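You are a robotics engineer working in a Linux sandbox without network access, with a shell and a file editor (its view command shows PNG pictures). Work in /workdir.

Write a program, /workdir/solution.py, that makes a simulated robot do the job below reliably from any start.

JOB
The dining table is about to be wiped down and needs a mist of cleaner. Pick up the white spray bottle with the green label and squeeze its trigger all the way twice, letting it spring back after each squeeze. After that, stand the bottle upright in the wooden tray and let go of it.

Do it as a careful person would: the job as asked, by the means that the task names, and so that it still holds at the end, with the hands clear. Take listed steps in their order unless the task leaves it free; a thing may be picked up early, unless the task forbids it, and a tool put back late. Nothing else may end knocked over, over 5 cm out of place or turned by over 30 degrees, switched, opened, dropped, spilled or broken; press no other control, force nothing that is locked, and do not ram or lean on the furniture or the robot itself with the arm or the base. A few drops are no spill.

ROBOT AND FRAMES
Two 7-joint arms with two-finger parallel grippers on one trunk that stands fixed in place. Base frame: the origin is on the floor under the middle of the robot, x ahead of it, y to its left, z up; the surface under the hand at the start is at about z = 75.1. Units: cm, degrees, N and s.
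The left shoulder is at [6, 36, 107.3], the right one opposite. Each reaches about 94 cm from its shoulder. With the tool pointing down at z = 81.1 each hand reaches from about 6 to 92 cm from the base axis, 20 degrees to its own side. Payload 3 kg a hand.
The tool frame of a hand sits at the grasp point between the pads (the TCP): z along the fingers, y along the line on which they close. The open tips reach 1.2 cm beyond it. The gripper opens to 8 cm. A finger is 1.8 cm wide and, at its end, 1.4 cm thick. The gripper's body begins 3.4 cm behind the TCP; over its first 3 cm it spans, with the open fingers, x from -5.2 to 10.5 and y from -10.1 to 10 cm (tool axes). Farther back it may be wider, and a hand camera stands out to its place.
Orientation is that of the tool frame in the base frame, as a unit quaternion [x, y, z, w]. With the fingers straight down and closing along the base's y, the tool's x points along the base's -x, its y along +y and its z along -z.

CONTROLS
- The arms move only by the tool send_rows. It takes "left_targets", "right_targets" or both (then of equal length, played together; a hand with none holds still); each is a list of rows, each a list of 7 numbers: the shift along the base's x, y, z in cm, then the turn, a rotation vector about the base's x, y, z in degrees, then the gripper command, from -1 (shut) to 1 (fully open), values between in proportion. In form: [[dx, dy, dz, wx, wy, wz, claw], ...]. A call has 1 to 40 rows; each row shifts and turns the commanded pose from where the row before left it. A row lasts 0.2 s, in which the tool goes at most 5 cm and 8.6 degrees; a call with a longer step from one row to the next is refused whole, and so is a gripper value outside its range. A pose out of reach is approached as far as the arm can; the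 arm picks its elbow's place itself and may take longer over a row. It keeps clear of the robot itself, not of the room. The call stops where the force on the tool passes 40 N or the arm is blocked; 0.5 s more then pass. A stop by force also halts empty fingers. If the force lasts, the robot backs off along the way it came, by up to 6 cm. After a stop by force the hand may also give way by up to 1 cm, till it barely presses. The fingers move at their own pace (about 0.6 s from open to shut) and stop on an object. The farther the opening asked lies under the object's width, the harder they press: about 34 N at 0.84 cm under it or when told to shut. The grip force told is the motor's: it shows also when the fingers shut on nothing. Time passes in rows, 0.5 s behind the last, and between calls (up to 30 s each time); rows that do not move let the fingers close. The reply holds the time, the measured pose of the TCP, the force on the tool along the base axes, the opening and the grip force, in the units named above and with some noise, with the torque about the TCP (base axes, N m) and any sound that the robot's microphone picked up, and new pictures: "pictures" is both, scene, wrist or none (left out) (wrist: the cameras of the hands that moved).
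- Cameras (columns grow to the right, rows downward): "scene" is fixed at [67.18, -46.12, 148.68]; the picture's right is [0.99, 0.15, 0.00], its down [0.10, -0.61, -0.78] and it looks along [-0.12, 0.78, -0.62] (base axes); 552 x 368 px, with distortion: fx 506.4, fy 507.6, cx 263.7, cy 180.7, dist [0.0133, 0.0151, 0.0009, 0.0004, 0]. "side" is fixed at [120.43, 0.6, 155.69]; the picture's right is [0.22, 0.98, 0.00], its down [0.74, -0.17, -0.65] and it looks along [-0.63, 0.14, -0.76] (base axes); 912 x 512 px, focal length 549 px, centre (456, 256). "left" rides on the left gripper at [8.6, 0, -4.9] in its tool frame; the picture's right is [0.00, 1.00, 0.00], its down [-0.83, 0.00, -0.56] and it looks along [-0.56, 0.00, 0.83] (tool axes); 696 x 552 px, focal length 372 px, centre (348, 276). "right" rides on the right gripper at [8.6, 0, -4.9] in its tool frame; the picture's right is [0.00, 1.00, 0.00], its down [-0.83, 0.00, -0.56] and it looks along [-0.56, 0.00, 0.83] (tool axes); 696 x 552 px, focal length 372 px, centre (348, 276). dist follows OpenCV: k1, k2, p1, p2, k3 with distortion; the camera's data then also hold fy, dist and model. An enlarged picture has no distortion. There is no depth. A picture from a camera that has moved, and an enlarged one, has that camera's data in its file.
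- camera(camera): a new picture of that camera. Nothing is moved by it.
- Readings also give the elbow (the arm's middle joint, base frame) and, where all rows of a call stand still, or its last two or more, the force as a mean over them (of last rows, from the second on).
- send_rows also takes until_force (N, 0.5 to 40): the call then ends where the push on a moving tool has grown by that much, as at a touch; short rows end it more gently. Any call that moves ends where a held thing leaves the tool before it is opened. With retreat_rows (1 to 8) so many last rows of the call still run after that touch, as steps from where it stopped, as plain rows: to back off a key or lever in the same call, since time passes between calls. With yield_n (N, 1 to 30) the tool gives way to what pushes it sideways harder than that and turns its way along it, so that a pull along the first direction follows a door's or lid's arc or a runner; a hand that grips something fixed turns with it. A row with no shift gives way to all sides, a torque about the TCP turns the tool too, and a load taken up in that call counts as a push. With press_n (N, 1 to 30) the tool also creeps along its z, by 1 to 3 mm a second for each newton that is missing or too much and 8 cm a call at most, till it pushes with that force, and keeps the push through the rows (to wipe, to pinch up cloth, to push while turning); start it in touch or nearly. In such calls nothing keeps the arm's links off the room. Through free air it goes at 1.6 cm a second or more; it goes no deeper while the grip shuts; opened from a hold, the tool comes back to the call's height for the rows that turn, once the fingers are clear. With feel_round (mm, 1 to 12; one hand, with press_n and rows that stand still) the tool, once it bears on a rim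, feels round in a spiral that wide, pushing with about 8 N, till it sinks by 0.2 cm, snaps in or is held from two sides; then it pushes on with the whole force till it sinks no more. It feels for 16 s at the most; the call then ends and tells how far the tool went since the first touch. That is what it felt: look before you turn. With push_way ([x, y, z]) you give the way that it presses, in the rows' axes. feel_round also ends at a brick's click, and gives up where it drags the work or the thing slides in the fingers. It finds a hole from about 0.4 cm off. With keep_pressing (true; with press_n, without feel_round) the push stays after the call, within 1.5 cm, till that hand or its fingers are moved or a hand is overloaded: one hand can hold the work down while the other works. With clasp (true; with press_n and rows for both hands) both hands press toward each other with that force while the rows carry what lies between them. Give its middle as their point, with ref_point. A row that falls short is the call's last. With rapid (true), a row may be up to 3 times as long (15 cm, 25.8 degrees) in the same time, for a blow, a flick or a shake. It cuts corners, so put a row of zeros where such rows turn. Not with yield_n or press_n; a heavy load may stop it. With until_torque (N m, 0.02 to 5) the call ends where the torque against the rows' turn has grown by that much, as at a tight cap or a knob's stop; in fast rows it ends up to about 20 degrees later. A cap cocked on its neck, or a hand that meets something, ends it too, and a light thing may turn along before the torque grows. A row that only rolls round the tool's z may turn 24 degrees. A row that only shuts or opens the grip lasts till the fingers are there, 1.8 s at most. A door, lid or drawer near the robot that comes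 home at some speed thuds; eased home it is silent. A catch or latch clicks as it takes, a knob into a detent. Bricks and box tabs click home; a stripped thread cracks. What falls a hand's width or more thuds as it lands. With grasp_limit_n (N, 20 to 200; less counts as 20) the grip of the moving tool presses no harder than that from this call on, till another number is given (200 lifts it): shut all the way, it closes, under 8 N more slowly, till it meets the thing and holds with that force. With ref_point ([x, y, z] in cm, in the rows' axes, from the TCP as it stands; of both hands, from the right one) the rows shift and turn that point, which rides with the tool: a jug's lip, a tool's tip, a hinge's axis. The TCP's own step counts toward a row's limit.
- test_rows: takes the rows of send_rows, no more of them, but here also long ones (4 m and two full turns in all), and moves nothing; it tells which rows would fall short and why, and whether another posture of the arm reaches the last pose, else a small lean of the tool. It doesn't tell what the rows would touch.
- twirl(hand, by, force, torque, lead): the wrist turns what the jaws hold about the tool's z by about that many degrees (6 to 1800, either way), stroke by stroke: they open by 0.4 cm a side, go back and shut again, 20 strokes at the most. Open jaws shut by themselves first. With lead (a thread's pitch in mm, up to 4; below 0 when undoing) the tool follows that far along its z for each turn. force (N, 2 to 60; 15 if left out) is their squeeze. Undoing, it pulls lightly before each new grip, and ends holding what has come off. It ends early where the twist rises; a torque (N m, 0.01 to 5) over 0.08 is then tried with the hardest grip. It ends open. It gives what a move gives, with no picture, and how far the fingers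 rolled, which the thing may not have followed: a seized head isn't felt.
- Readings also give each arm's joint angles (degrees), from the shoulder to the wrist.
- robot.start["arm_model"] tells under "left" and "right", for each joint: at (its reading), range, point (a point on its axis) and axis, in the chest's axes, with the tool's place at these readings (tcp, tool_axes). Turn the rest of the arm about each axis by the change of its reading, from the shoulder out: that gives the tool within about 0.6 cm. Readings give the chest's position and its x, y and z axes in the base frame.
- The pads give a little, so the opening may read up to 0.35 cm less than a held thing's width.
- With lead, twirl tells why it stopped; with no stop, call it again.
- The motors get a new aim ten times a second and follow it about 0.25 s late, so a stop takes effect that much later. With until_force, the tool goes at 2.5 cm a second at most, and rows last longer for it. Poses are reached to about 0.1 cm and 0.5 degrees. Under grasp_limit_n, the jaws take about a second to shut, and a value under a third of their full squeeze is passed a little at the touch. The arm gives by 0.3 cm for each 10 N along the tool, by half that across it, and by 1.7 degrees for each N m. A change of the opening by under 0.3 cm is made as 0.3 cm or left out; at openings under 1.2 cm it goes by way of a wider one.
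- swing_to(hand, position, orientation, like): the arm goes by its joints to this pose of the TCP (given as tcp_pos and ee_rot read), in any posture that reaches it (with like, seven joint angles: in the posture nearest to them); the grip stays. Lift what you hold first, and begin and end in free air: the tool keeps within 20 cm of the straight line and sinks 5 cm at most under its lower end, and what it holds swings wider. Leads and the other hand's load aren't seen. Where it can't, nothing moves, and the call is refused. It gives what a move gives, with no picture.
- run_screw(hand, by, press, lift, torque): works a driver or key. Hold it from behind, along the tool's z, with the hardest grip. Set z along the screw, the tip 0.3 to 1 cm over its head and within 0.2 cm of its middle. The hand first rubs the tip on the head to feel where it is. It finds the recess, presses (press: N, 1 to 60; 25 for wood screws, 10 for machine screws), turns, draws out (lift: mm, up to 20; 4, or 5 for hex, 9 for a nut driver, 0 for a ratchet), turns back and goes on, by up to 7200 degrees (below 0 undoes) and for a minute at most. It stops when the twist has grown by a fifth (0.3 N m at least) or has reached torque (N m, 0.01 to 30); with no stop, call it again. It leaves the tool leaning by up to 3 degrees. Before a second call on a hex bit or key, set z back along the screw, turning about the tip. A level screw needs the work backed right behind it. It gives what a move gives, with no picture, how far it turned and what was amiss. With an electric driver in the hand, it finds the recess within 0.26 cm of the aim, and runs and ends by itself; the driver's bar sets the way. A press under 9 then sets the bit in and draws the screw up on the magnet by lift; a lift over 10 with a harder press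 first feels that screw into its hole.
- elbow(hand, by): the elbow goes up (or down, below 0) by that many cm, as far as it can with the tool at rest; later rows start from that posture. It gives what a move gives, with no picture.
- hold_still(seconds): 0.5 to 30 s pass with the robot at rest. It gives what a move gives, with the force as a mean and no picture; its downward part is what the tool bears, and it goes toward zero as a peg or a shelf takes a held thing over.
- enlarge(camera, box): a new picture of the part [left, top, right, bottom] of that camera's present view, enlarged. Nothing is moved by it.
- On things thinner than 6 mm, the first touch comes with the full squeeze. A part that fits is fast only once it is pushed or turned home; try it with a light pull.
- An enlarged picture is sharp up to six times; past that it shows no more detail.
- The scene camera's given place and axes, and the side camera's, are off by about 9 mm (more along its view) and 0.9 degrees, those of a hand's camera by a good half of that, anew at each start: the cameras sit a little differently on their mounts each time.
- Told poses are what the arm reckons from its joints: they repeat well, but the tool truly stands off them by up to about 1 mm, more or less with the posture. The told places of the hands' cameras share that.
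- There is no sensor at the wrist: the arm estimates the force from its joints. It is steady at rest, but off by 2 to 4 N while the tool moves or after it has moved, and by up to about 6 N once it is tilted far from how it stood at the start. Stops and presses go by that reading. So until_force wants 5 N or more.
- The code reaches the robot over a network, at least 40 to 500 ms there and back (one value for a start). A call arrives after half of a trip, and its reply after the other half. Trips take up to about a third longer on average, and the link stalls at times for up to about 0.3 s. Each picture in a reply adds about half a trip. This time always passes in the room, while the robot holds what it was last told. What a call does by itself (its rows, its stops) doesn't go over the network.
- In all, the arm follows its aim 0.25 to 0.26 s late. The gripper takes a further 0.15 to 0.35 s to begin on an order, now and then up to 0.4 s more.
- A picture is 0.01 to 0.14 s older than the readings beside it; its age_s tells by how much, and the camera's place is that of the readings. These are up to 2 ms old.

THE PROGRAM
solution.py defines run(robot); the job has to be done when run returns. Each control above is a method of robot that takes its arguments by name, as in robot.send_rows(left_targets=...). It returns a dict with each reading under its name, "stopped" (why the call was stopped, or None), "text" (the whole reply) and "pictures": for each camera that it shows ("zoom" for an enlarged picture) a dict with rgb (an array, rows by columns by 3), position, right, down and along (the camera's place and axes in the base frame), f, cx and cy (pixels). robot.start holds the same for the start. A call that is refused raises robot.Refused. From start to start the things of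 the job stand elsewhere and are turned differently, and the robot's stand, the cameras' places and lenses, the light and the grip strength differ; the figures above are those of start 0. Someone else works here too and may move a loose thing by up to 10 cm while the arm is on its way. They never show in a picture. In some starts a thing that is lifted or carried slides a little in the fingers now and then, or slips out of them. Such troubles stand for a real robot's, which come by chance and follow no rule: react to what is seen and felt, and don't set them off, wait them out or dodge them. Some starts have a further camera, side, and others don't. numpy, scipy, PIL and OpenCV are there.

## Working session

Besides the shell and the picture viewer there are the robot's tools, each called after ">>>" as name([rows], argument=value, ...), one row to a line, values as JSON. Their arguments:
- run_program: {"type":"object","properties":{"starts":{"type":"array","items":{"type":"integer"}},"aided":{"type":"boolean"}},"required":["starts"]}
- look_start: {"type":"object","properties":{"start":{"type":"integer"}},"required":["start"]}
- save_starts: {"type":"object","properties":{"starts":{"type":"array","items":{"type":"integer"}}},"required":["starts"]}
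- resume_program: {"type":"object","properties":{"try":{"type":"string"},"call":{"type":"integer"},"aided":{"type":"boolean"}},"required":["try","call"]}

Start 0 reads:
clock: 0.0
left_tcp_pos: [45.94, 24.23, 110.45]
left_ee_rot: [0.001, 1.0, 0.0, 0.0]
left_force: [0.0, 0.0, 0.0]
left_ft_torque: [0.0, 0.0, 0.0]
left_finger_gap: 7.99
left_grip_force: 0.0
left_joint angles: [6.4, -24.7, 9.1, 138.7, 4.1, 65.8, 12.8]
left_elbow: [0.11, 35.4, 139.39]
right_tcp_pos: [51.77, -11.34, 116.86]
right_ee_rot: [0.0, 1.0, 0.0, 0.0]
right_force: [0.0, 0.0, 0.0]
right_ft_torque: [0.0, 0.0, 0.0]
right_finger_gap: 7.99
right_grip_force: 0.0
right_joint angles: [22.3, -7.7, 5.6, 113.0, 0.8, 74.7, 27.7]
right_elbow: [9.31, -33.79, 139.7]
chest position: [0.02, 0.01, 107.31]
chest axes: [[1.0, 0.0, 0.0], [0.0, 1.0, 0.0], [0.0, 0.0, 1.0]]
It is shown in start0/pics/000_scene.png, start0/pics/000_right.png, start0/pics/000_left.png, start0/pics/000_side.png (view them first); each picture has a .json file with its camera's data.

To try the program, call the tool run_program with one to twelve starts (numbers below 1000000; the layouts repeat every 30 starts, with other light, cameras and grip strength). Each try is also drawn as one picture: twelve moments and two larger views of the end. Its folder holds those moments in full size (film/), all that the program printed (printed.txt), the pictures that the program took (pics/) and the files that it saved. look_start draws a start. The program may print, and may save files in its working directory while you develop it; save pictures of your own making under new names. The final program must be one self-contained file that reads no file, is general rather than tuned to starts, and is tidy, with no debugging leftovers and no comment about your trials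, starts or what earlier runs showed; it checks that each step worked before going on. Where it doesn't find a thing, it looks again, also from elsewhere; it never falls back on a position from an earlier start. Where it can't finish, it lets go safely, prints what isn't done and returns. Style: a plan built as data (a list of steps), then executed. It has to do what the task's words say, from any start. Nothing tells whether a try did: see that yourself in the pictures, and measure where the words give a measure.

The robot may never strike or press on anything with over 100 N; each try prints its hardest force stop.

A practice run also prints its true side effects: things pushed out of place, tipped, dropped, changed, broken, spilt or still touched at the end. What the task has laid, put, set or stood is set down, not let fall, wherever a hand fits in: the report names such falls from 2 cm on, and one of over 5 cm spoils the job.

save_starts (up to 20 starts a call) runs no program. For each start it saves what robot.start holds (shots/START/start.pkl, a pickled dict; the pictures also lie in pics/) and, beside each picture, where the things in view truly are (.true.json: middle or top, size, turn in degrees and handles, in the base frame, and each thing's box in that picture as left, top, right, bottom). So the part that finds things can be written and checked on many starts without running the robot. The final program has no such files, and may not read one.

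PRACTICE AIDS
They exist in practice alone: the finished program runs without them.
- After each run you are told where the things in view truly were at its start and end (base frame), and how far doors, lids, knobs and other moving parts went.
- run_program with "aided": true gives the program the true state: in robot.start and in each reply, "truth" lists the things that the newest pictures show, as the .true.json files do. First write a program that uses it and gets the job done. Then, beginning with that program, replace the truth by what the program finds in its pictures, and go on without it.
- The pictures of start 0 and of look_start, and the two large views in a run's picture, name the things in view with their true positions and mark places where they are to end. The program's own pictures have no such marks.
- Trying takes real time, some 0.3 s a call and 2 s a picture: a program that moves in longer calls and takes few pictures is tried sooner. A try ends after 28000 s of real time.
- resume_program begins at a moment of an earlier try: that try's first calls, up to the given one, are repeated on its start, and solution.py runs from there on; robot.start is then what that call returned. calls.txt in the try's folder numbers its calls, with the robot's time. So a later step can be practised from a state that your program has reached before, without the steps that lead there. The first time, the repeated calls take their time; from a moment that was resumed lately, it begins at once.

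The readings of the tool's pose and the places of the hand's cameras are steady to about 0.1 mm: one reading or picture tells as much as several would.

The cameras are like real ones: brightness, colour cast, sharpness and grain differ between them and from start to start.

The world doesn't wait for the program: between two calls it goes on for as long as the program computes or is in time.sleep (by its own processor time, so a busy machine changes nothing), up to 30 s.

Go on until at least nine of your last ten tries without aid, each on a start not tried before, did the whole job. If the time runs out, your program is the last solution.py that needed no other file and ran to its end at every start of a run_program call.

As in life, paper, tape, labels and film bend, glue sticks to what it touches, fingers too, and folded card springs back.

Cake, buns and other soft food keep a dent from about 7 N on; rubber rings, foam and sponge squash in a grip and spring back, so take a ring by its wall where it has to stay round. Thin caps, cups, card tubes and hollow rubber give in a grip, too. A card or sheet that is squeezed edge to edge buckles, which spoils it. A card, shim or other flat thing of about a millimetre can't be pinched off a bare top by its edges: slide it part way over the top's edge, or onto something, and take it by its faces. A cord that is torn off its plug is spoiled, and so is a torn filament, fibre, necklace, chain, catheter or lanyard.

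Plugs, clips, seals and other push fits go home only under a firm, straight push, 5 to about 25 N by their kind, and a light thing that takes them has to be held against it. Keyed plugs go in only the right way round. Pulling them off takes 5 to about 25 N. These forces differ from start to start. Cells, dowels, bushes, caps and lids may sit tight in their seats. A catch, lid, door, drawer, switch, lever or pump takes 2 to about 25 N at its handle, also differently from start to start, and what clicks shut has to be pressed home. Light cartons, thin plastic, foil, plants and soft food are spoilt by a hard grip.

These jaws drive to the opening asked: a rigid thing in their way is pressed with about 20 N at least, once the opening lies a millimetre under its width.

```bash
cd /workdir; ls -laR . | head -50; for f in start0/pics/*.json; do echo $f; cat $f; echo; done; nproc; python3 -V; python3 -c "import cv2, scipy, numpy; print(cv2.__version__, scipy.__version__, numpy.__version__)"
```

```text
.:
total 16
drwxr-xr-x  4 agent agent 4096 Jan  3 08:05 .
drwxr-xr-x 22 root  root  4096 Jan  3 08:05 ..
drwxr-xr-x  2 agent agent 4096 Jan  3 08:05 pics
drwxr-xr-x  3 agent agent 4096 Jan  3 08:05 start0

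./pics:
total 8
drwxr-xr-x 2 agent agent 4096 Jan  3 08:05 .
drwxr-xr-x 4 agent agent 4096 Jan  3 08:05 ..

./start0:
total 12
drwxr-xr-x 3 agent agent 4096 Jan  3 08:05 .
drwxr-xr-x 4 agent agent 4096 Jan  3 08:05 ..
drwxr-xr-x 2 agent agent 4096 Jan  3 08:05 pics

./start0/pics:
total 1812
drwxr-xr-x 2 agent agent   4096 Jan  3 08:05 .
drwxr-xr-x 3 agent agent   4096 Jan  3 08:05 ..
-rw-r--r-- 1 agent agent    195 Jan  1  1970 000_left.json
-rw-r--r-- 1 agent agent 451035 Jan  1  1970 000_left.png
-rw-r--r-- 1 agent agent    193 Jan  1  1970 000_right.json
-rw-r--r-- 1 agent agent 526404 Jan  1  1970 000_right.png
-rw-r--r-- 1 agent agent    272 Jan  1  1970 000_scene.json
-rw-r--r-- 1 agent agent 256192 Jan  1  1970 000_scene.png
-rw-r--r-- 1 agent agent    193 Jan  1  1970 000_side.json
-rw-r--r-- 1 agent agent 587490 Jan  1  1970 000_side.png
start0/pics/000_left.json
{"position": [37.32, 24.28, 115.25], "right": [0.0016, 1.0, -0.0002], "down": [0.8264, -0.0013, 0.5631], "along": [0.5631, -0.0011, -0.8264], "f": 372.3, "cx": 348.0, "cy": 276.0, "age_s": 0.094}
start0/pics/000_right.json
{"position": [43.14, -11.45, 121.85], "right": [-0.0004, 1.0, -0.0002], "down": [0.8261, 0.0004, 0.5635], "along": [0.5635, -0.0, -0.8261], "f": 372.3, "cx": 348.0, "cy": 276.0, "age_s": 0.101}
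start0/pics/000_scene.json
{"position": [67.18, -46.12, 148.68], "right": [0.9879, 0.155, 0.0], "down": [0.0961, -0.6122, -0.7848], "along": [-0.1217, 0.7753, -0.6197], "f": 506.4, "cx": 263.7, "cy": 180.7, "fy": 507.6, "dist": [0.0133, 0.0151, 0.0009, 0.0004, 0], "model": "radial", "age_s": 0.091}
start0/pics/000_side.json
{"position": [120.43, 0.6, 155.69], "right": [0.2177, 0.976, 0.0], "down": [0.7416, -0.1654, -0.6501], "along": [-0.6345, 0.1415, -0.7599], "f": 548.8, "cx": 456.0, "cy": 256.0, "age_s": 0.098}
2
Python 3.13.15
4.12.0 1.16.1 2.3.5
```

View /workdir/start0/pics/000_scene.png

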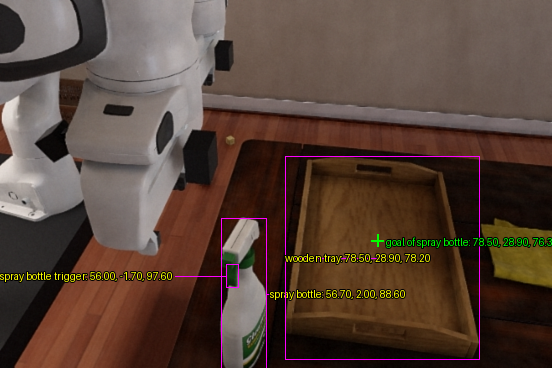

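View /workdir/start0/pics/000_side.png

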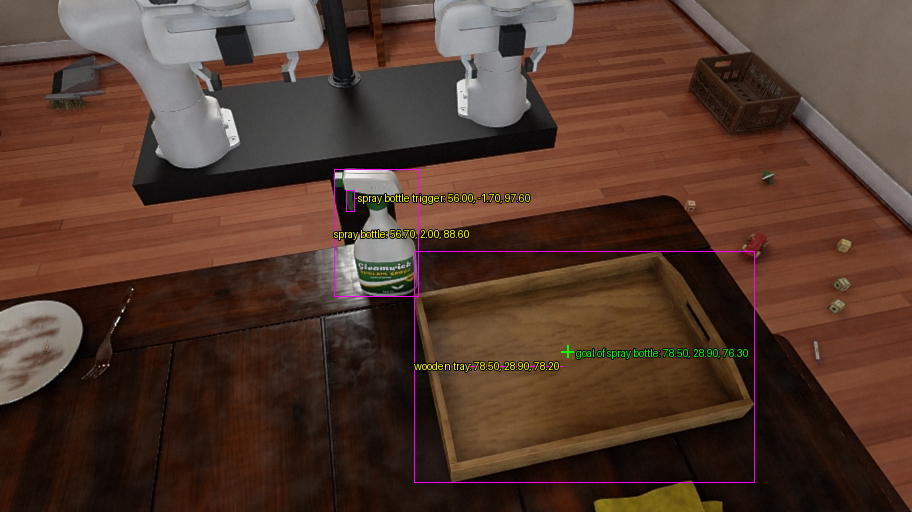

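View /workdir/start0/pics/000_left.png

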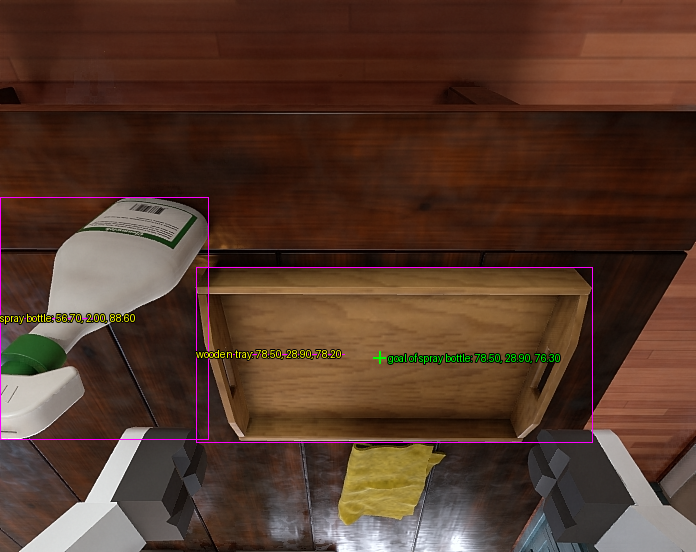

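View /workdir/start0/pics/000_right.png

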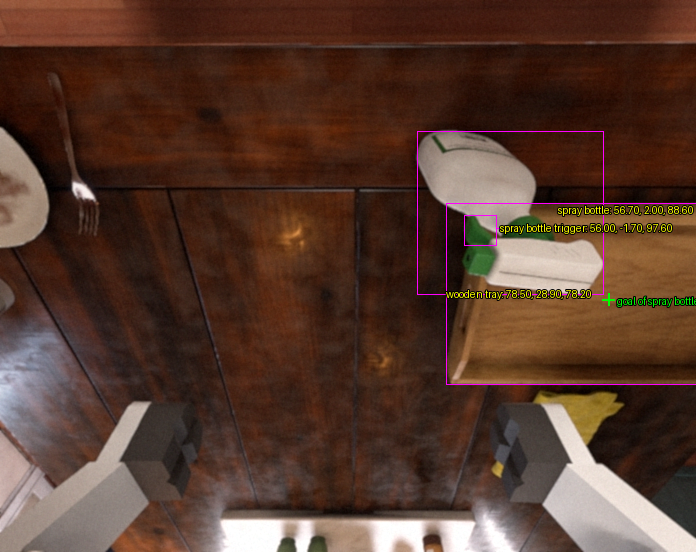

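>>> save_starts(starts=[0,1,2,3,4,5,6,7,8,9,10,11,12,13,14,15,16,17,18,19])

```text
shots/0: start.pkl, pics/000_scene.true.json, pics/000_right.true.json, pics/000_left.true.json, pics/000_side.true.json
shots/1: start.pkl, pics/000_scene.true.json, pics/000_right.true.json, pics/000_left.true.json, pics/000_side.true.json
shots/2: start.pkl, pics/000_scene.true.json, pics/000_right.true.json, pics/000_left.true.json, pics/000_side.true.json
shots/3: start.pkl, pics/000_scene.true.json, pics/000_right.true.json, pics/000_left.true.json, pics/000_side.true.json
shots/4: start.pkl, pics/000_scene.true.json, pics/000_right.true.json, pics/000_left.true.json, pics/000_side.true.json
shots/5: start.pkl, pics/000_scene.true.json, pics/000_right.true.json, pics/000_left.true.json, pics/000_side.true.json
shots/6: start.pkl, pics/000_scene.true.json, pics/000_right.true.json, pics/000_left.true.json, pics/000_side.true.json
shots/7: start.pkl, pics/000_scene.true.json, pics/000_right.true.json, pics/000_left.true.json, pics/000_side.true.json
shots/8: start.pkl, pics/000_scene.true.json, pics/000_right.true.json, pics/000_left.true.json, pics/000_side.true.json
shots/9: start.pkl, pics/000_scene.true.json, pics/000_right.true.json, pics/000_left.true.json, pics/000_side.true.json
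shots/10: start.pkl, pics/000_scene.true.json, pics/000_right.true.json, pics/000_left.true.json, pics/000_side.true.json
shots/11: start.pkl, pics/000_scene.true.json, pics/000_right.true.json, pics/000_left.true.json, pics/000_side.true.json
shots/12: start.pkl, pics/000_scene.true.json, pics/000_right.true.json, pics/000_left.true.json, pics/000_side.true.json
shots/13: start.pkl, pics/000_scene.true.json, pics/000_right.true.json, pics/000_left.true.json, pics/000_side.true.json
shots/14: start.pkl, pics/000_scene.true.json, pics/000_right.true.json, pics/000_left.true.json, pics/000_side.true.json
shots/15: start.pkl, pics/000_scene.true.json, pics/000_right.true.json, pics/000_left.true.json, pics/000_side.true.json
shots/16: start.pkl, pics/000_scene.true.json, pics/000_right.true.json, pics/000_left.true.json, pics/000_side.true.json
shots/17: start.pkl, pics/000_scene.true.json, pics/000_right.true.json, pics/000_left.true.json, pics/000_side.true.json
shots/18: start.pkl, pics/000_scene.true.json, pics/000_right.true.json, pics/000_left.true.json, pics/000_side.true.json
shots/19: start.pkl, pics/000_scene.true.json, pics/000_right.true.json, pics/000_left.true.json, pics/000_side.true.json
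```

```bash
cd /workdir; ls shots/0 shots/0/pics; cat shots/0/pics/000_side.true.json; echo; cat shots/1/pics/000_scene.true.json; python3 -c "
import pickle
d=pickle.load(open('shots/0/start.pkl','rb'))
for k,v in d.items():
    if k=='pictures':
        for c,p in v.items(): print(c,{a:(b if a!='rgb' else b.shape) for a,b in p.items()})
    else: print(repr(k),v)
"
```

```text
shots/0:
pics
start.pkl

shots/0/pics:
000_left.json
000_left.png
000_left.true.json
000_right.json
000_right.png
000_right.true.json
000_scene.json
000_scene.png
000_scene.true.json
000_side.json
000_side.png
000_side.true.json
{"time_s": 0.0, "things": [{"name": "spray bottle", "centre": [56.7, 2.0, 88.6], "size": [11.1, 5.8, 27.0], "yaw": 80.0, "tilt": 0, "foot_top_z": [75.1, 102.1], "box": [334, 169, 418, 296]}, {"name": "spray bottle trigger", "centre": [56.0, -1.7, 97.6], "handles": [[55.9, -2.3, 97.1]], "moves": "turns", "axis": [0.98, -0.17, 0.0], "pivot": [56.1, -1.2, 99.9], "now": -0.0, "shut_open": [0.0, 20.0], "box": [346, 190, 354, 211]}, {"name": "wooden tray", "centre": [78.5, 28.9, 78.2], "size": [46.0, 31.0, 6.2], "yaw": 90.0, "tilt": 0, "foot_top_z": [75.1, 81.3], "handles": [[78.5, 6.4, 80.7], [78.5, 51.3, 80.7]], "box": [414, 251, 754, 482]}]}
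{"time_s": 0.0, "things": [{"name": "spray bottle", "centre": [47.6, -21.2, 88.6], "size": [11.1, 5.8, 27.0], "yaw": -175.0, "tilt": 0, "foot_top_z": [75.1, 102.1], "box": [184, 108, 220, 200]}, {"name": "spray bottle trigger", "centre": [51.3, -20.9, 97.6], "handles": [[52.0, -20.8, 97.1]], "moves": "turns", "axis": [-0.08, 1.0, 0.0], "pivot": [50.9, -20.9, 99.9], "now": -0.0, "shut_open": [0.0, 20.0], "box": [189, 130, 196, 145]}, {"name": "wooden tray", "centre": [65.6, 15.7, 78.2], "size": [46.0, 31.0, 6.2], "yaw": 2.0, "tilt": 0, "foot_top_z": [75.1, 81.3], "handles": [[43.2, 14.9, 80.7], [88.0, 16.5, 80.7]], "box": [197, 190, 391, 376]}, {"name": "dirty fork", "centre": [52.0, -48.0, 76.2], "size": [19.5, 2.5, 2.2], "yaw": -8.0, "tilt": 0, "foot_top_z": [75.1, 77.3], "handles": [[49.3, -47.6, 75.8]], "box": [95, 151, 145, 187]}, {"name": "used plate", "centre": [53.5, -62.0, 76.1], "size": [20.0, 19.7, 2.0], "yaw": -90.0, "tilt": 0, "foot_top_z": [75.1, 77.1], "box": [45, 134, 113, 179]}]}'stopped' None
'text' clock: 0.0
left_tcp_pos: [45.94, 24.23, 110.45]
left_ee_rot: [0.001, 1.0, 0.0, 0.0]
left_force: [0.0, 0.0, 0.0]
left_ft_torque: [0.0, 0.0, 0.0]
left_finger_gap: 7.99
left_grip_force: 0.0
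left_joint angles: [6.4, -24.7, 9.1, 138.7, 4.1, 65.8, 12.8]
left_elbow: [0.11, 35.4, 139.39]
right_tcp_pos: [51.77, -11.34, 116.86]
right_ee_rot: [0.0, 1.0, 0.0, 0.0]
right_force: [0.0, 0.0, 0.0]
right_ft_torque: [0.0, 0.0, 0.0]
right_finger_gap: 7.99
right_grip_force: 0.0
right_joint angles: [22.3, -7.7, 5.6, 113.0, 0.8, 74.7, 27.7]
right_elbow: [9.31, -33.79, 139.7]
chest position: [0.02, 0.01, 107.31]
chest axes: [[1.0, 0.0, 0.0], [0.0, 1.0, 0.0], [0.0, 0.0, 1.0]]
'clock' 0.0
'left_tcp_pos' [45.94, 24.23, 110.45]
'left_ee_rot' [0.001, 1.0, 0.0, 0.0]
'left_force' [0.0, 0.0, 0.0]
'left_ft_torque' [0.0, 0.0, 0.0]
'left_finger_gap' 7.99
'left_grip_force' 0.0
'left_joint angles' [6.4, -24.7, 9.1, 138.7, 4.1, 65.8, 12.8]
'left_elbow' [0.11, 35.4, 139.39]
'right_tcp_pos' [51.77, -11.34, 116.86]
'right_ee_rot' [0.0, 1.0, 0.0, 0.0]
'right_force' [0.0, 0.0, 0.0]
'right_ft_torque' [0.0, 0.0, 0.0]
'right_finger_gap' 7.99
'right_grip_force' 0.0
'right_joint angles' [22.3, -7.7, 5.6, 113.0, 0.8, 74.7, 27.7]
'right_elbow' [9.31, -33.79, 139.7]
'chest position' [0.02, 0.01, 107.31]
'chest axes' [[1.0, 0.0, 0.0], [0.0, 1.0, 0.0], [0.0, 0.0, 1.0]]
scene {'position': array([ 67.18, -46.12, 148.68]), 'right': array([0.9879, 0.155 , 0.    ]), 'down': array([ 0.0961, -0.6122, -0.7848]), 'along': array([-0.1217,  0.7753, -0.6197]), 'f': 506.4, 'cx': 263.7, 'cy': 180.7, 'fy': 507.6, 'dist': array([0.0133, 0.0151, 0.0009, 0.0004, 0.    ]), 'model': 'radial', 'age_s': 0.091, 'rgb': (368, 552, 3)}
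right {'position': array([ 43.14, -11.45, 121.85]), 'right': array([-4.e-04,  1.e+00, -2.e-04]), 'down': array([8.261e-01, 4.000e-04, 5.635e-01]), 'along': array([ 0.5635, -0.    , -0.8261]), 'f': 372.3, 'cx': 348.0, 'cy': 276.0, 'age_s': 0.101, 'rgb': (552, 696, 3)}
left {'position': array([ 37.32,  24.28, 115.25]), 'right': array([ 1.6e-03,  1.0e+00, -2.0e-04]), 'down': array([ 0.8264, -0.0013,  0.5631]), 'along': array([ 0.5631, -0.0011, -0.8264]), 'f': 372.3, 'cx': 348.0, 'cy': 276.0, 'age_s': 0.094, 'rgb': (552, 696, 3)}
side {'position': array([120.43,   0.6 , 155.69]), 'right': array([0.2177, 0.976 , 0.    ]), 'down': array([ 0.7416, -0.1654, -0.6501]), 'along': array([-0.6345,  0.1415, -0.7599]), 'f': 548.8, 'cx': 456.0, 'cy': 256.0, 'age_s': 0.098, 'rgb': (512, 912, 3)}
'arm_model' {'left': {'at': [6.38, -24.72, 9.06, 138.75, 4.14, 65.76, 12.82], 'range': [[-164.0, 164.0], [-99.0, 99.0], [-164.0, 164.0], [6.0, 174.0], [-164.0, 164.0], [-33.0, 179.0], [-209.0, 119.0]], 'point': [[6.0, 36.0, 0.0], [6.0, 36.0, 0.0], [-7.13, 37.47, 28.7], [0.08, 35.36, 32.11], [37.36, 26.19, 23.85], [37.36, 26.19, 23.85], [45.94, 24.22, 13.15]], 'axis': [[0.0, 0.0, -1.0], [0.1112, 0.9938, 0.0], [0.4156, -0.0465, -0.9084], [0.252, 0.9655, 0.0659], [-0.8887, 0.204, 0.4106], [0.2237, 0.9747, 0.0001], [0.0, -0.0001, 1.0]], 'slides': [False, False, False, False, False, False, False], 'tcp': [45.94, 24.22, 3.15], 'tool_axes': [[-1.0, 0.0019, 0.0], [0.0019, 1.0, 0.0001], [0.0, 0.0001, -1.0]]}, 'right': {'at': [22.32, -7.72, 5.65, 112.96, 0.79, 74.7, 27.72], 'range': [[-164.0, 164.0], [-99.0, 99.0], [-164.0, 164.0], [6.0, 174.0], [-164.0, 164.0], [-33.0, 179.0], [-209.0, 119.0]], 'point': [[6.0, -36.0, 0.0], [6.0, -36.0, 0.0], [2.08, -37.61, 31.31], [9.29, -33.77, 32.42], [43.96, -15.43, 30.25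], [43.96, -15.43, 30.25], [51.75, -11.34, 19.56]], 'axis': [[0.0, 0.0, 1.0], [-0.3798, 0.9251, 0.0], [-0.1242, -0.051, 0.9909], [-0.4682, 0.8835, -0.0132], [0.854, 0.4486, -0.2635], [-0.465, 0.8853, 0.0001], [0.0003, 0.0002, -1.0]], 'slides': [False, False, False, False, False, False, False], 'tcp': [51.76, -11.34, 9.56], 'tool_axes': [[-1.0, 0.0001, -0.0003], [0.0001, 1.0, 0.0002], [0.0003, 0.0002, -1.0]]}}
```

>>> save_starts(starts=[20,21,22,23,24,25,26,27,28,29,30,31,32,33,34,35,36,37,38,39])

```text
shots/20: start.pkl, pics/000_scene.true.json, pics/000_right.true.json, pics/000_left.true.json, pics/000_side.true.json
shots/21: start.pkl, pics/000_scene.true.json, pics/000_right.true.json, pics/000_left.true.json, pics/000_side.true.json
shots/22: start.pkl, pics/000_scene.true.json, pics/000_right.true.json, pics/000_left.true.json, pics/000_side.true.json
shots/23: start.pkl, pics/000_scene.true.json, pics/000_right.true.json, pics/000_left.true.json, pics/000_side.true.json
shots/24: start.pkl, pics/000_scene.true.json, pics/000_right.true.json, pics/000_left.true.json, pics/000_side.true.json
shots/25: start.pkl, pics/000_scene.true.json, pics/000_right.true.json, pics/000_left.true.json, pics/000_side.true.json
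shots/26: start.pkl, pics/000_scene.true.json, pics/000_right.true.json, pics/000_left.true.json, pics/000_side.true.json
shots/27: start.pkl, pics/000_scene.true.json, pics/000_right.true.json, pics/000_left.true.json, pics/000_side.true.json
shots/28: start.pkl, pics/000_scene.true.json, pics/000_right.true.json, pics/000_left.true.json, pics/000_side.true.json
shots/29: start.pkl, pics/000_scene.true.json, pics/000_right.true.json, pics/000_left.true.json, pics/000_side.true.json
shots/30: start.pkl, pics/000_scene.true.json, pics/000_right.true.json, pics/000_left.true.json, pics/000_side.true.json
shots/31: start.pkl, pics/000_scene.true.json, pics/000_right.true.json, pics/000_left.true.json, pics/000_side.true.json
shots/32: start.pkl, pics/000_scene.true.json, pics/000_right.true.json, pics/000_left.true.json, pics/000_side.true.json
shots/33: start.pkl, pics/000_scene.true.json, pics/000_right.true.json, pics/000_left.true.json, pics/000_side.true.json
shots/34: start.pkl, pics/000_scene.true.json, pics/000_right.true.json, pics/000_left.true.json, pics/000_side.true.json
shots/35: start.pkl, pics/000_scene.true.json, pics/000_right.true.json, pics/000_left.true.json, pics/000_side.true.json
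shots/36: start.pkl, pics/000_scene.true.json, pics/000_right.true.json, pics/000_left.true.json, pics/000_side.true.json
shots/37: start.pkl, pics/000_scene.true.json, pics/000_right.true.json, pics/000_left.true.json, pics/000_side.true.json
shots/38: start.pkl, pics/000_scene.true.json, pics/000_right.true.json, pics/000_left.true.json, pics/000_side.true.json
shots/39: start.pkl, pics/000_scene.true.json, pics/000_right.true.json, pics/000_left.true.json, pics/000_side.true.json
```

```bash
cd /workdir; mkdir -p dev; cat > dev/common.py <<'E'
import pickle, json, glob, os, numpy as np, cv2
def load(s):
    d=pickle.load(open(f'/workdir/shots/{s}/start.pkl','rb'))
    T={}
    for f in glob.glob(f'/workdir/shots/{s}/pics/*.true.json'):
        cam=f.split('_')[-1].split('.')[0]
        for t in json.load(open(f))['things']:
            T.setdefault(t['name'],dict(t,boxes={}))['boxes'][cam]=t['box']
    return d,T
E
cd dev; python3 -c "
from common import *
for s in range(40):
    d,T=load(s)
    b=T.get('spray bottle',{});t=T.get('wooden tray',{})
    print(s,'B',b.get('centre'),b.get('size'),b.get('yaw'),''.join(k[:2]+' ' for k in b.get('boxes',[])),'T',t.get('centre'),t.get('size'),t.get('yaw'),''.join(k[:2]+' ' for k in t.get('boxes',[])),'side' in d['pictures'])
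    print('      ',d['left_tcp_pos'],d['right_tcp_pos'],d['chest position'],d['pictures']['scene']['position'],[(k,v['centre']) for k,v in T.items() if k not in('spray bottle','wooden tray','spray bottle trigger')])
"
```

```text
Traceback (most recent call last):
  File "<string>", line 4, in <module>
    d,T=load(s)
        ~~~~^^^
  File "/workdir/dev/common.py", line 8, in load
    T.setdefault(t['name'],dict(t,boxes={}))['boxes'][cam]=t['box']
                                                           ~^^^^^^^
KeyError: 'box'
```

```bash
cd /workdir/dev; sed -i "s/t\['box'\]/t.get('box')/" common.py; python3 -c "
from common import *
for s in range(40):
    d,T=load(s)
    b=T.get('spray bottle',{});t=T.get('wooden tray',{})
    print(s,'B',b.get('centre'),b.get('size'),b.get('yaw'),''.join(k[:2]+' ' for k in b.get('boxes',[])),'T',t.get('centre'),t.get('size'),t.get('yaw'),''.join(k[:2]+' ' for k in t.get('boxes',[])),'side' in d['pictures'])
    print('      ',d['left_tcp_pos'],d['right_tcp_pos'],d['chest position'],d['pictures']['scene']['position'],[(k,v.get('centre')) for k,v in T.items() if k not in('spray bottle','wooden tray','spray bottle trigger')])
"
```

```text
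0 B [56.7, 2.0, 88.6] [11.1, 5.8, 27.0] 80.0 si sc ri le  T [78.5, 28.9, 78.2] [46.0, 31.0, 6.2] 90.0 si sc ri le  True
       [45.94, 24.23, 110.45] [51.77, -11.34, 116.86] [0.02, 0.01, 107.31] [ 67.18 -46.12 148.68] []
1 B [47.6, -21.2, 88.6] [11.1, 5.8, 27.0] -175.0 si sc ri le  T [65.6, 15.7, 78.2] [46.0, 31.0, 6.2] 2.0 si sc ri le  True
       [65.6, 11.16, 117.03] [54.27, -36.21, 111.72] [0.01, -0.02, 107.3] [133.54  39.49 180.04] [('dirty fork', [52.0, -48.0, 76.2]), ('used plate', [53.5, -62.0, 76.1])]
2 B [59.8, -1.4, 88.6] [11.1, 5.8, 27.0] 34.0 si sc ri le  T [74.2, 33.5, 78.2] [46.0, 31.0, 6.2] 83.0 si sc ri le  True
       [56.33, 33.31, 112.47] [60.53, -21.47, 112.93] [-0.0, -0.01, 107.3] [ 83.99 -54.05 144.84] [('dirty fork', [52.0, -34.7, 76.2])]
3 B [54.6, -23.5, 88.6] [11.1, 5.8, 27.0] 143.0 si sc ri le  T [63.7, 8.2, 78.2] [46.0, 31.0, 6.2] 26.0 si sc ri le  True
       [40.75, 4.99, 108.01] [58.12, -35.71, 110.27] [-0.01, 0.01, 107.3] [110.08  55.67 145.74] [('dirty fork', [52.0, -51.7, 76.2])]
4 B [49.6, -15.4, 88.6] [11.1, 5.8, 27.0] -15.0 si sc ri le  T [78.4, 30.0, 78.2] [46.0, 31.0, 6.2] -96.0 si sc ri le  True
       [51.83, 18.65, 113.4] [45.98, -23.59, 108.63] [0.01, -0.01, 107.32] [128.09  11.62 161.03] []
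5 B [74.0, -17.5, 88.6] [11.1, 5.8, 27.0] 82.0 si sc ri le  T [74.2, 26.7, 78.2] [46.0, 31.0, 6.2] 154.0 si sc ri le  True
       [63.1, 26.43, 116.6] [50.21, -24.48, 110.51] [-0.0, -0.0, 107.3] [149.78 -14.49 144.79] []
6 B [54.6, -2.0, 88.6] [11.1, 5.8, 27.0] 26.0 si sc ri le  T [74.5, 23.8, 78.2] [46.0, 31.0, 6.2] -8.0 si sc ri le  True
       [56.5, 26.08, 108.33] [56.52, -17.73, 112.91] [0.01, 0.0, 107.3] [ -8.12 176.86 204.69] []
7 B [72.8, -0.6, 88.6] [11.1, 5.8, 27.0] 128.0 si sc ri le  T [65.8, 29.5, 78.2] [46.0, 31.0, 6.2] -16.0 si sc ri le  True
       [50.64, 26.48, 108.57] [57.67, -18.5, 117.98] [-0.0, -0.01, 107.3] [135.03  46.39 145.76] []
8 B [61.3, -13.2, 88.6] [11.1, 5.8, 27.0] 175.0 si sc ri le  T [60.6, 36.2, 78.2] [46.0, 31.0, 6.2] 101.0 si sc ri le  True
       [59.9, 36.21, 115.2] [52.71, -17.56, 116.16] [0.01, 0.01, 107.31] [ 85.28  95.9  143.68] []
9 B [59.8, -5.0, 88.6] [11.1, 5.8, 27.0] 98.0 si sc ri le  T [74.8, 30.5, 78.2] [46.0, 31.0, 6.2] 104.0 si sc ri le  True
       [52.53, 30.67, 108.54] [61.62, -18.01, 108.47] [0.01, -0.02, 107.3] [244.63  62.36 202.2 ] []
10 B [53.3, -9.4, 88.6] [11.1, 5.8, 27.0] -35.0 si sc ri le  T [63.3, 15.7, 78.2] [46.0, 31.0, 6.2] -178.0 si sc ri le  True
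       [63.48, 24.99, 108.76] [52.27, -27.46, 116.43] [0.01, 0.01, 107.31] [112.01  88.62 157.78] []
11 B [82.0, -11.0, 88.6] [11.1, 5.8, 27.0] -99.0 si sc ri le  T [62.9, 25.9, 78.2] [46.0, 31.0, 6.2] -56.0 si sc ri le  True
       [52.88, 25.18, 112.73] [52.41, -22.6, 116.7] [0.01, 0.01, 107.3] [ 92.77  70.89 166.83] []
12 B [54.3, -13.8, 88.6] [11.1, 5.8, 27.0] -128.0 si sc ri le  T [68.1, 26.0, 78.2] [46.0, 31.0, 6.2] -90.0 si sc ri le  True
       [57.52, 25.78, 116.64] [48.81, -22.13, 112.37] [-0.02, 0.02, 107.3] [ 20.56  75.28 142.6 ] []
13 B [80.7, -23.7, 88.6] [11.1, 5.8, 27.0] -145.0 si sc ri le  T [65.0, 16.5, 78.2] [46.0, 31.0, 6.2] -84.0 si sc ri le  True
       [65.66, 19.94, 113.88] [59.15, -36.34, 113.37] [0.02, -0.0, 107.31] [167.75  34.72 158.71] [('dirty fork', [52.0, -47.8, 76.2])]
14 B [73.7, -7.2, 88.6] [11.1, 5.8, 27.0] -12.0 si sc ri le  T [74.9, 33.6, 78.2] [46.0, 31.0, 6.2] -83.0 si sc ri le  True
       [57.49, 24.2, 108.86] [51.04, -19.27, 116.75] [-0.0, 0.02, 107.3] [108.9   65.94 167.36] []
15 B [63.6, -14.9, 88.6] [11.1, 5.8, 27.0] -71.0 si sc ri le  T [58.5, 30.8, 78.2] [46.0, 31.0, 6.2] -62.0 si sc ri le  True
       [56.42, 28.14, 115.38] [64.17, -21.78, 108.21] [-0.01, -0.01, 107.3] [134.06  10.73 153.29] [('dirty fork', [52.0, -50.1, 76.2])]
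16 B [63.1, -18.7, 88.6] [11.1, 5.8, 27.0] 41.0 si sc ri le  T [72.4, 23.2, 78.2] [46.0, 31.0, 6.2] -169.0 si sc ri le  True
       [60.91, 15.42, 115.0] [49.58, -27.02, 117.65] [-0.02, 0.0, 107.32] [ 83.16  57.05 171.05] []
17 B [54.5, 1.5, 88.6] [11.1, 5.8, 27.0] -46.0 si sc ri le  T [70.0, 25.5, 78.2] [46.0, 31.0, 6.2] 0.0 si sc ri le  True
       [55.93, 37.87, 109.17] [55.22, -15.24, 107.97] [-0.01, -0.01, 107.3] [ 98.02  52.27 158.59] []
18 B [70.1, -14.0, 88.6] [11.1, 5.8, 27.0] 141.0 si sc ri le  T [66.2, 29.4, 78.2] [46.0, 31.0, 6.2] 73.0 si sc ri le  True
       [53.79, 26.02, 114.97] [64.47, -20.26, 116.51] [0.01, -0.02, 107.31] [ 93.87 109.7  178.93] [('dirty fork', [57.0, -35.3, 76.2])]
19 B [74.0, 7.6, 88.6] [11.1, 5.8, 27.0] -11.0 si sc ri le  T [68.6, 35.0, 78.2] [46.0, 31.0, 6.2] 5.0 si sc ri le  True
       [49.38, 40.73, 108.47] [55.68, -10.9, 112.83] [0.0, -0.0, 107.29] [ 90.3   82.6  154.79] []
20 B [75.4, -13.0, 88.6] [11.1, 5.8, 27.0] 38.0 si sc ri le  T [60.4, 27.5, 78.2] [46.0, 31.0, 6.2] 115.0 si sc ri le  True
       [54.51, 21.05, 109.42] [51.54, -23.73, 113.33] [0.02, 0.0, 107.31] [ 76.42  87.92 202.94] []
21 B [56.6, -0.5, 88.6] [11.1, 5.8, 27.0] -77.0 si sc ri le  T [71.7, 35.9, 78.2] [46.0, 31.0, 6.2] 141.0 si sc ri le  True
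       [53.21, 38.16, 112.83] [65.14, -21.29, 110.07] [-0.0, 0.01, 107.33] [126.9   25.51 170.37] [('dirty fork', [62.0, -36.7, 76.2])]
22 B [51.0, 6.1, 88.6] [11.1, 5.8, 27.0] 131.0 si sc ri le  T [62.3, 33.2, 78.2] [46.0, 31.0, 6.2] 8.0 si sc ri le  True
       [51.28, 45.07, 110.94] [60.69, -3.57, 108.24] [-0.0, 0.0, 107.31] [124.62   9.7  146.07] []
23 B [44.4, -14.0, 88.6] [11.1, 5.8, 27.0] 93.0 si sc ri le  T [59.4, 17.6, 78.2] [46.0, 31.0, 6.2] 21.0 si sc ri le  True
       [51.68, 17.99, 117.23] [61.52, -27.22, 113.3] [-0.0, -0.0, 107.3] [141.43   0.45 182.95] []
24 B [74.3, -8.7, 88.6] [11.1, 5.8, 27.0] -84.0 si sc ri le  T [79.0, 27.2, 78.2] [46.0, 31.0, 6.2] -93.0 si sc ri le  True
       [54.9, 22.21, 115.78] [59.53, -22.58, 115.35] [0.0, 0.0, 107.29] [110.52  74.65 146.73] []
25 B [85.6, -23.3, 88.6] [11.1, 5.8, 27.0] -134.0 si sc ri le  T [71.9, 18.1, 78.2] [46.0, 31.0, 6.2] 71.0 si sc ri le  True
       [65.38, 19.08, 108.18] [44.25, -26.08, 108.48] [-0.01, -0.0, 107.3] [112.52 -53.94 146.61] [('dirty fork', [62.0, -48.1, 76.2])]
26 B [73.7, -6.3, 88.6] [11.1, 5.8, 27.0] -121.0 si sc ri le  T [65.8, 34.0, 78.2] [46.0, 31.0, 6.2] -19.0 si sc ri le  True
       [47.92, 29.29, 109.13] [50.84, -20.11, 115.0] [-0.0, -0.01, 107.32] [134.67  48.31 152.04] []
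27 B [50.7, -14.1, 88.6] [11.1, 5.8, 27.0] -1.0 si sc ri le  T [62.2, 23.6, 78.2] [46.0, 31.0, 6.2] 156.0 si sc ri le  True
       [64.82, 21.02, 115.51] [60.54, -24.88, 112.18] [0.03, 0.0, 107.31] [ 29.3  115.14 161.9 ] []
28 B [50.4, -16.6, 88.6] [11.1, 5.8, 27.0] -119.0 si sc ri le  T [72.8, 32.8, 78.2] [46.0, 31.0, 6.2] 46.0 si sc ri le  True
       [45.46, 24.18, 114.08] [50.88, -22.59, 111.64] [0.01, 0.0, 107.31] [109.55  55.77 174.31] []
29 B [64.8, -1.6, 88.6] [11.1, 5.8, 27.0] 170.0 si sc ri le  T [76.3, 35.4, 78.2] [46.0, 31.0, 6.2] -6.0 si sc ri le  True
       [54.32, 28.73, 115.9] [50.96, -8.08, 115.56] [-0.01, 0.0, 107.3] [127.21  55.6  154.55] []
30 B [56.7, 2.0, 88.6] [11.1, 5.8, 27.0] 80.0 si sc ri le  T [78.5, 28.9, 78.2] [46.0, 31.0, 6.2] 90.0 si sc ri le  True
       [54.98, 34.84, 113.56] [40.54, -6.74, 110.86] [-0.01, 0.01, 107.32] [229.24 -56.77 198.53] []
31 B [47.6, -21.2, 88.6] [11.1, 5.8, 27.0] -175.0 si sc ri le  T [65.6, 15.7, 78.2] [46.0, 31.0, 6.2] 2.0 si sc ri le  True
       [56.62, 17.08, 109.91] [42.94, -28.42, 113.81] [0.0, 0.01, 107.28] [ 98.29  46.24 155.23] [('dirty fork', [52.0, -48.0, 76.2])]
32 B [59.8, -1.4, 88.6] [11.1, 5.8, 27.0] 34.0 si sc ri le  T [74.2, 33.5, 78.2] [46.0, 31.0, 6.2] 83.0 si sc ri le  True
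       [53.67, 41.09, 115.27] [64.9, -22.34, 115.83] [-0.01, -0.0, 107.3] [ 12.92  71.1  148.02] [('dirty fork', [52.0, -34.7, 76.2])]
33 B [54.6, -23.5, 88.6] [11.1, 5.8, 27.0] 143.0 si sc ri le  T [63.7, 8.2, 78.2] [46.0, 31.0, 6.2] 26.0 si sc ri le  True
       [59.42, 9.31, 118.14] [43.2, -27.88, 113.42] [0.01, 0.02, 107.3] [123.97  86.54 158.63] []
34 B [49.6, -15.4, 88.6] [11.1, 5.8, 27.0] -15.0 si sc ri le  T [78.4, 30.0, 78.2] [46.0, 31.0, 6.2] -96.0 si sc ri le  True
       [57.82, 25.38, 109.16] [48.79, -24.57, 116.29] [-0.01, 0.01, 107.3] [ 60.29 120.86 168.19] []
35 B [74.0, -17.5, 88.6] [11.1, 5.8, 27.0] 82.0 si sc ri le  T [74.2, 26.7, 78.2] [46.0, 31.0, 6.2] 154.0 si sc ri le  True
       [54.2, 23.04, 113.48] [49.51, -23.01, 109.3] [-0.01, 0.01, 107.29] [153.22  32.34 142.53] []
36 B [54.6, -2.0, 88.6] [11.1, 5.8, 27.0] 26.0 si sc ri le  T [74.5, 23.8, 78.2] [46.0, 31.0, 6.2] -8.0 si sc ri le  True
       [57.47, 31.23, 108.18] [62.94, -16.56, 110.14] [0.01, 0.01, 107.28] [116.7  -21.73 154.96] [('dirty fork', [57.0, -43.1, 76.2])]
37 B [72.8, -0.6, 88.6] [11.1, 5.8, 27.0] 128.0 si sc ri le  T [65.8, 29.5, 78.2] [46.0, 31.0, 6.2] -16.0 si sc ri le  True
       [56.49, 30.8, 117.19] [56.12, -11.14, 116.03] [0.01, -0.01, 107.3] [151.45 -31.55 167.97] []
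38 B [61.3, -13.2, 88.6] [11.1, 5.8, 27.0] 175.0 si sc ri le  T [60.6, 36.2, 78.2] [46.0, 31.0, 6.2] 101.0 si sc ri le  True
       [59.46, 27.1, 114.71] [67.49, -18.39, 112.98] [0.02, 0.0, 107.28] [ 91.72  89.35 149.36] []
39 B [59.8, -5.0, 88.6] [11.1, 5.8, 27.0] 98.0 si sc ri le  T [74.8, 30.5, 78.2] [46.0, 31.0, 6.2] 104.0 si sc ri le  True
       [50.3, 31.14, 109.66] [54.27, -14.64, 115.66] [-0.02, -0.0, 107.31] [205.16  36.51 177.28] []
```

```bash
cd /workdir/dev; cat >> common.py <<'E'
def sheet(ims, cols, w, path, labels=None):
    out=[]
    h=max(int(im.shape[0]*w/im.shape[1]) for im in ims)
    for i,im in enumerate(ims):
        r=cv2.resize(np.ascontiguousarray(im),(w,int(im.shape[0]*w/im.shape[1])),interpolation=cv2.INTER_AREA)
        t=np.zeros((h,w,3),np.uint8); t[:r.shape[0]]=r
        if labels: cv2.putText(t,str(labels[i]),(4,18),0,0.6,(255,255,0),2)
        out.append(t)
    while len(out)%cols: out.append(np.zeros_like(out[0]))
    g=np.vstack([np.hstack(out[i:i+cols]) for i in range(0,len(out),cols)])
    cv2.imwrite(path,g[...,::-1])
E
python3 -c "
from common import *
for c in ['side','scene','right']:
    S=range(1,17)
    sheet([load(s)[0]['pictures'][c]['rgb'] for s in S],4,480,f'/tmp/{c}.png',list(S))
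"
```

```text
(no output)
```

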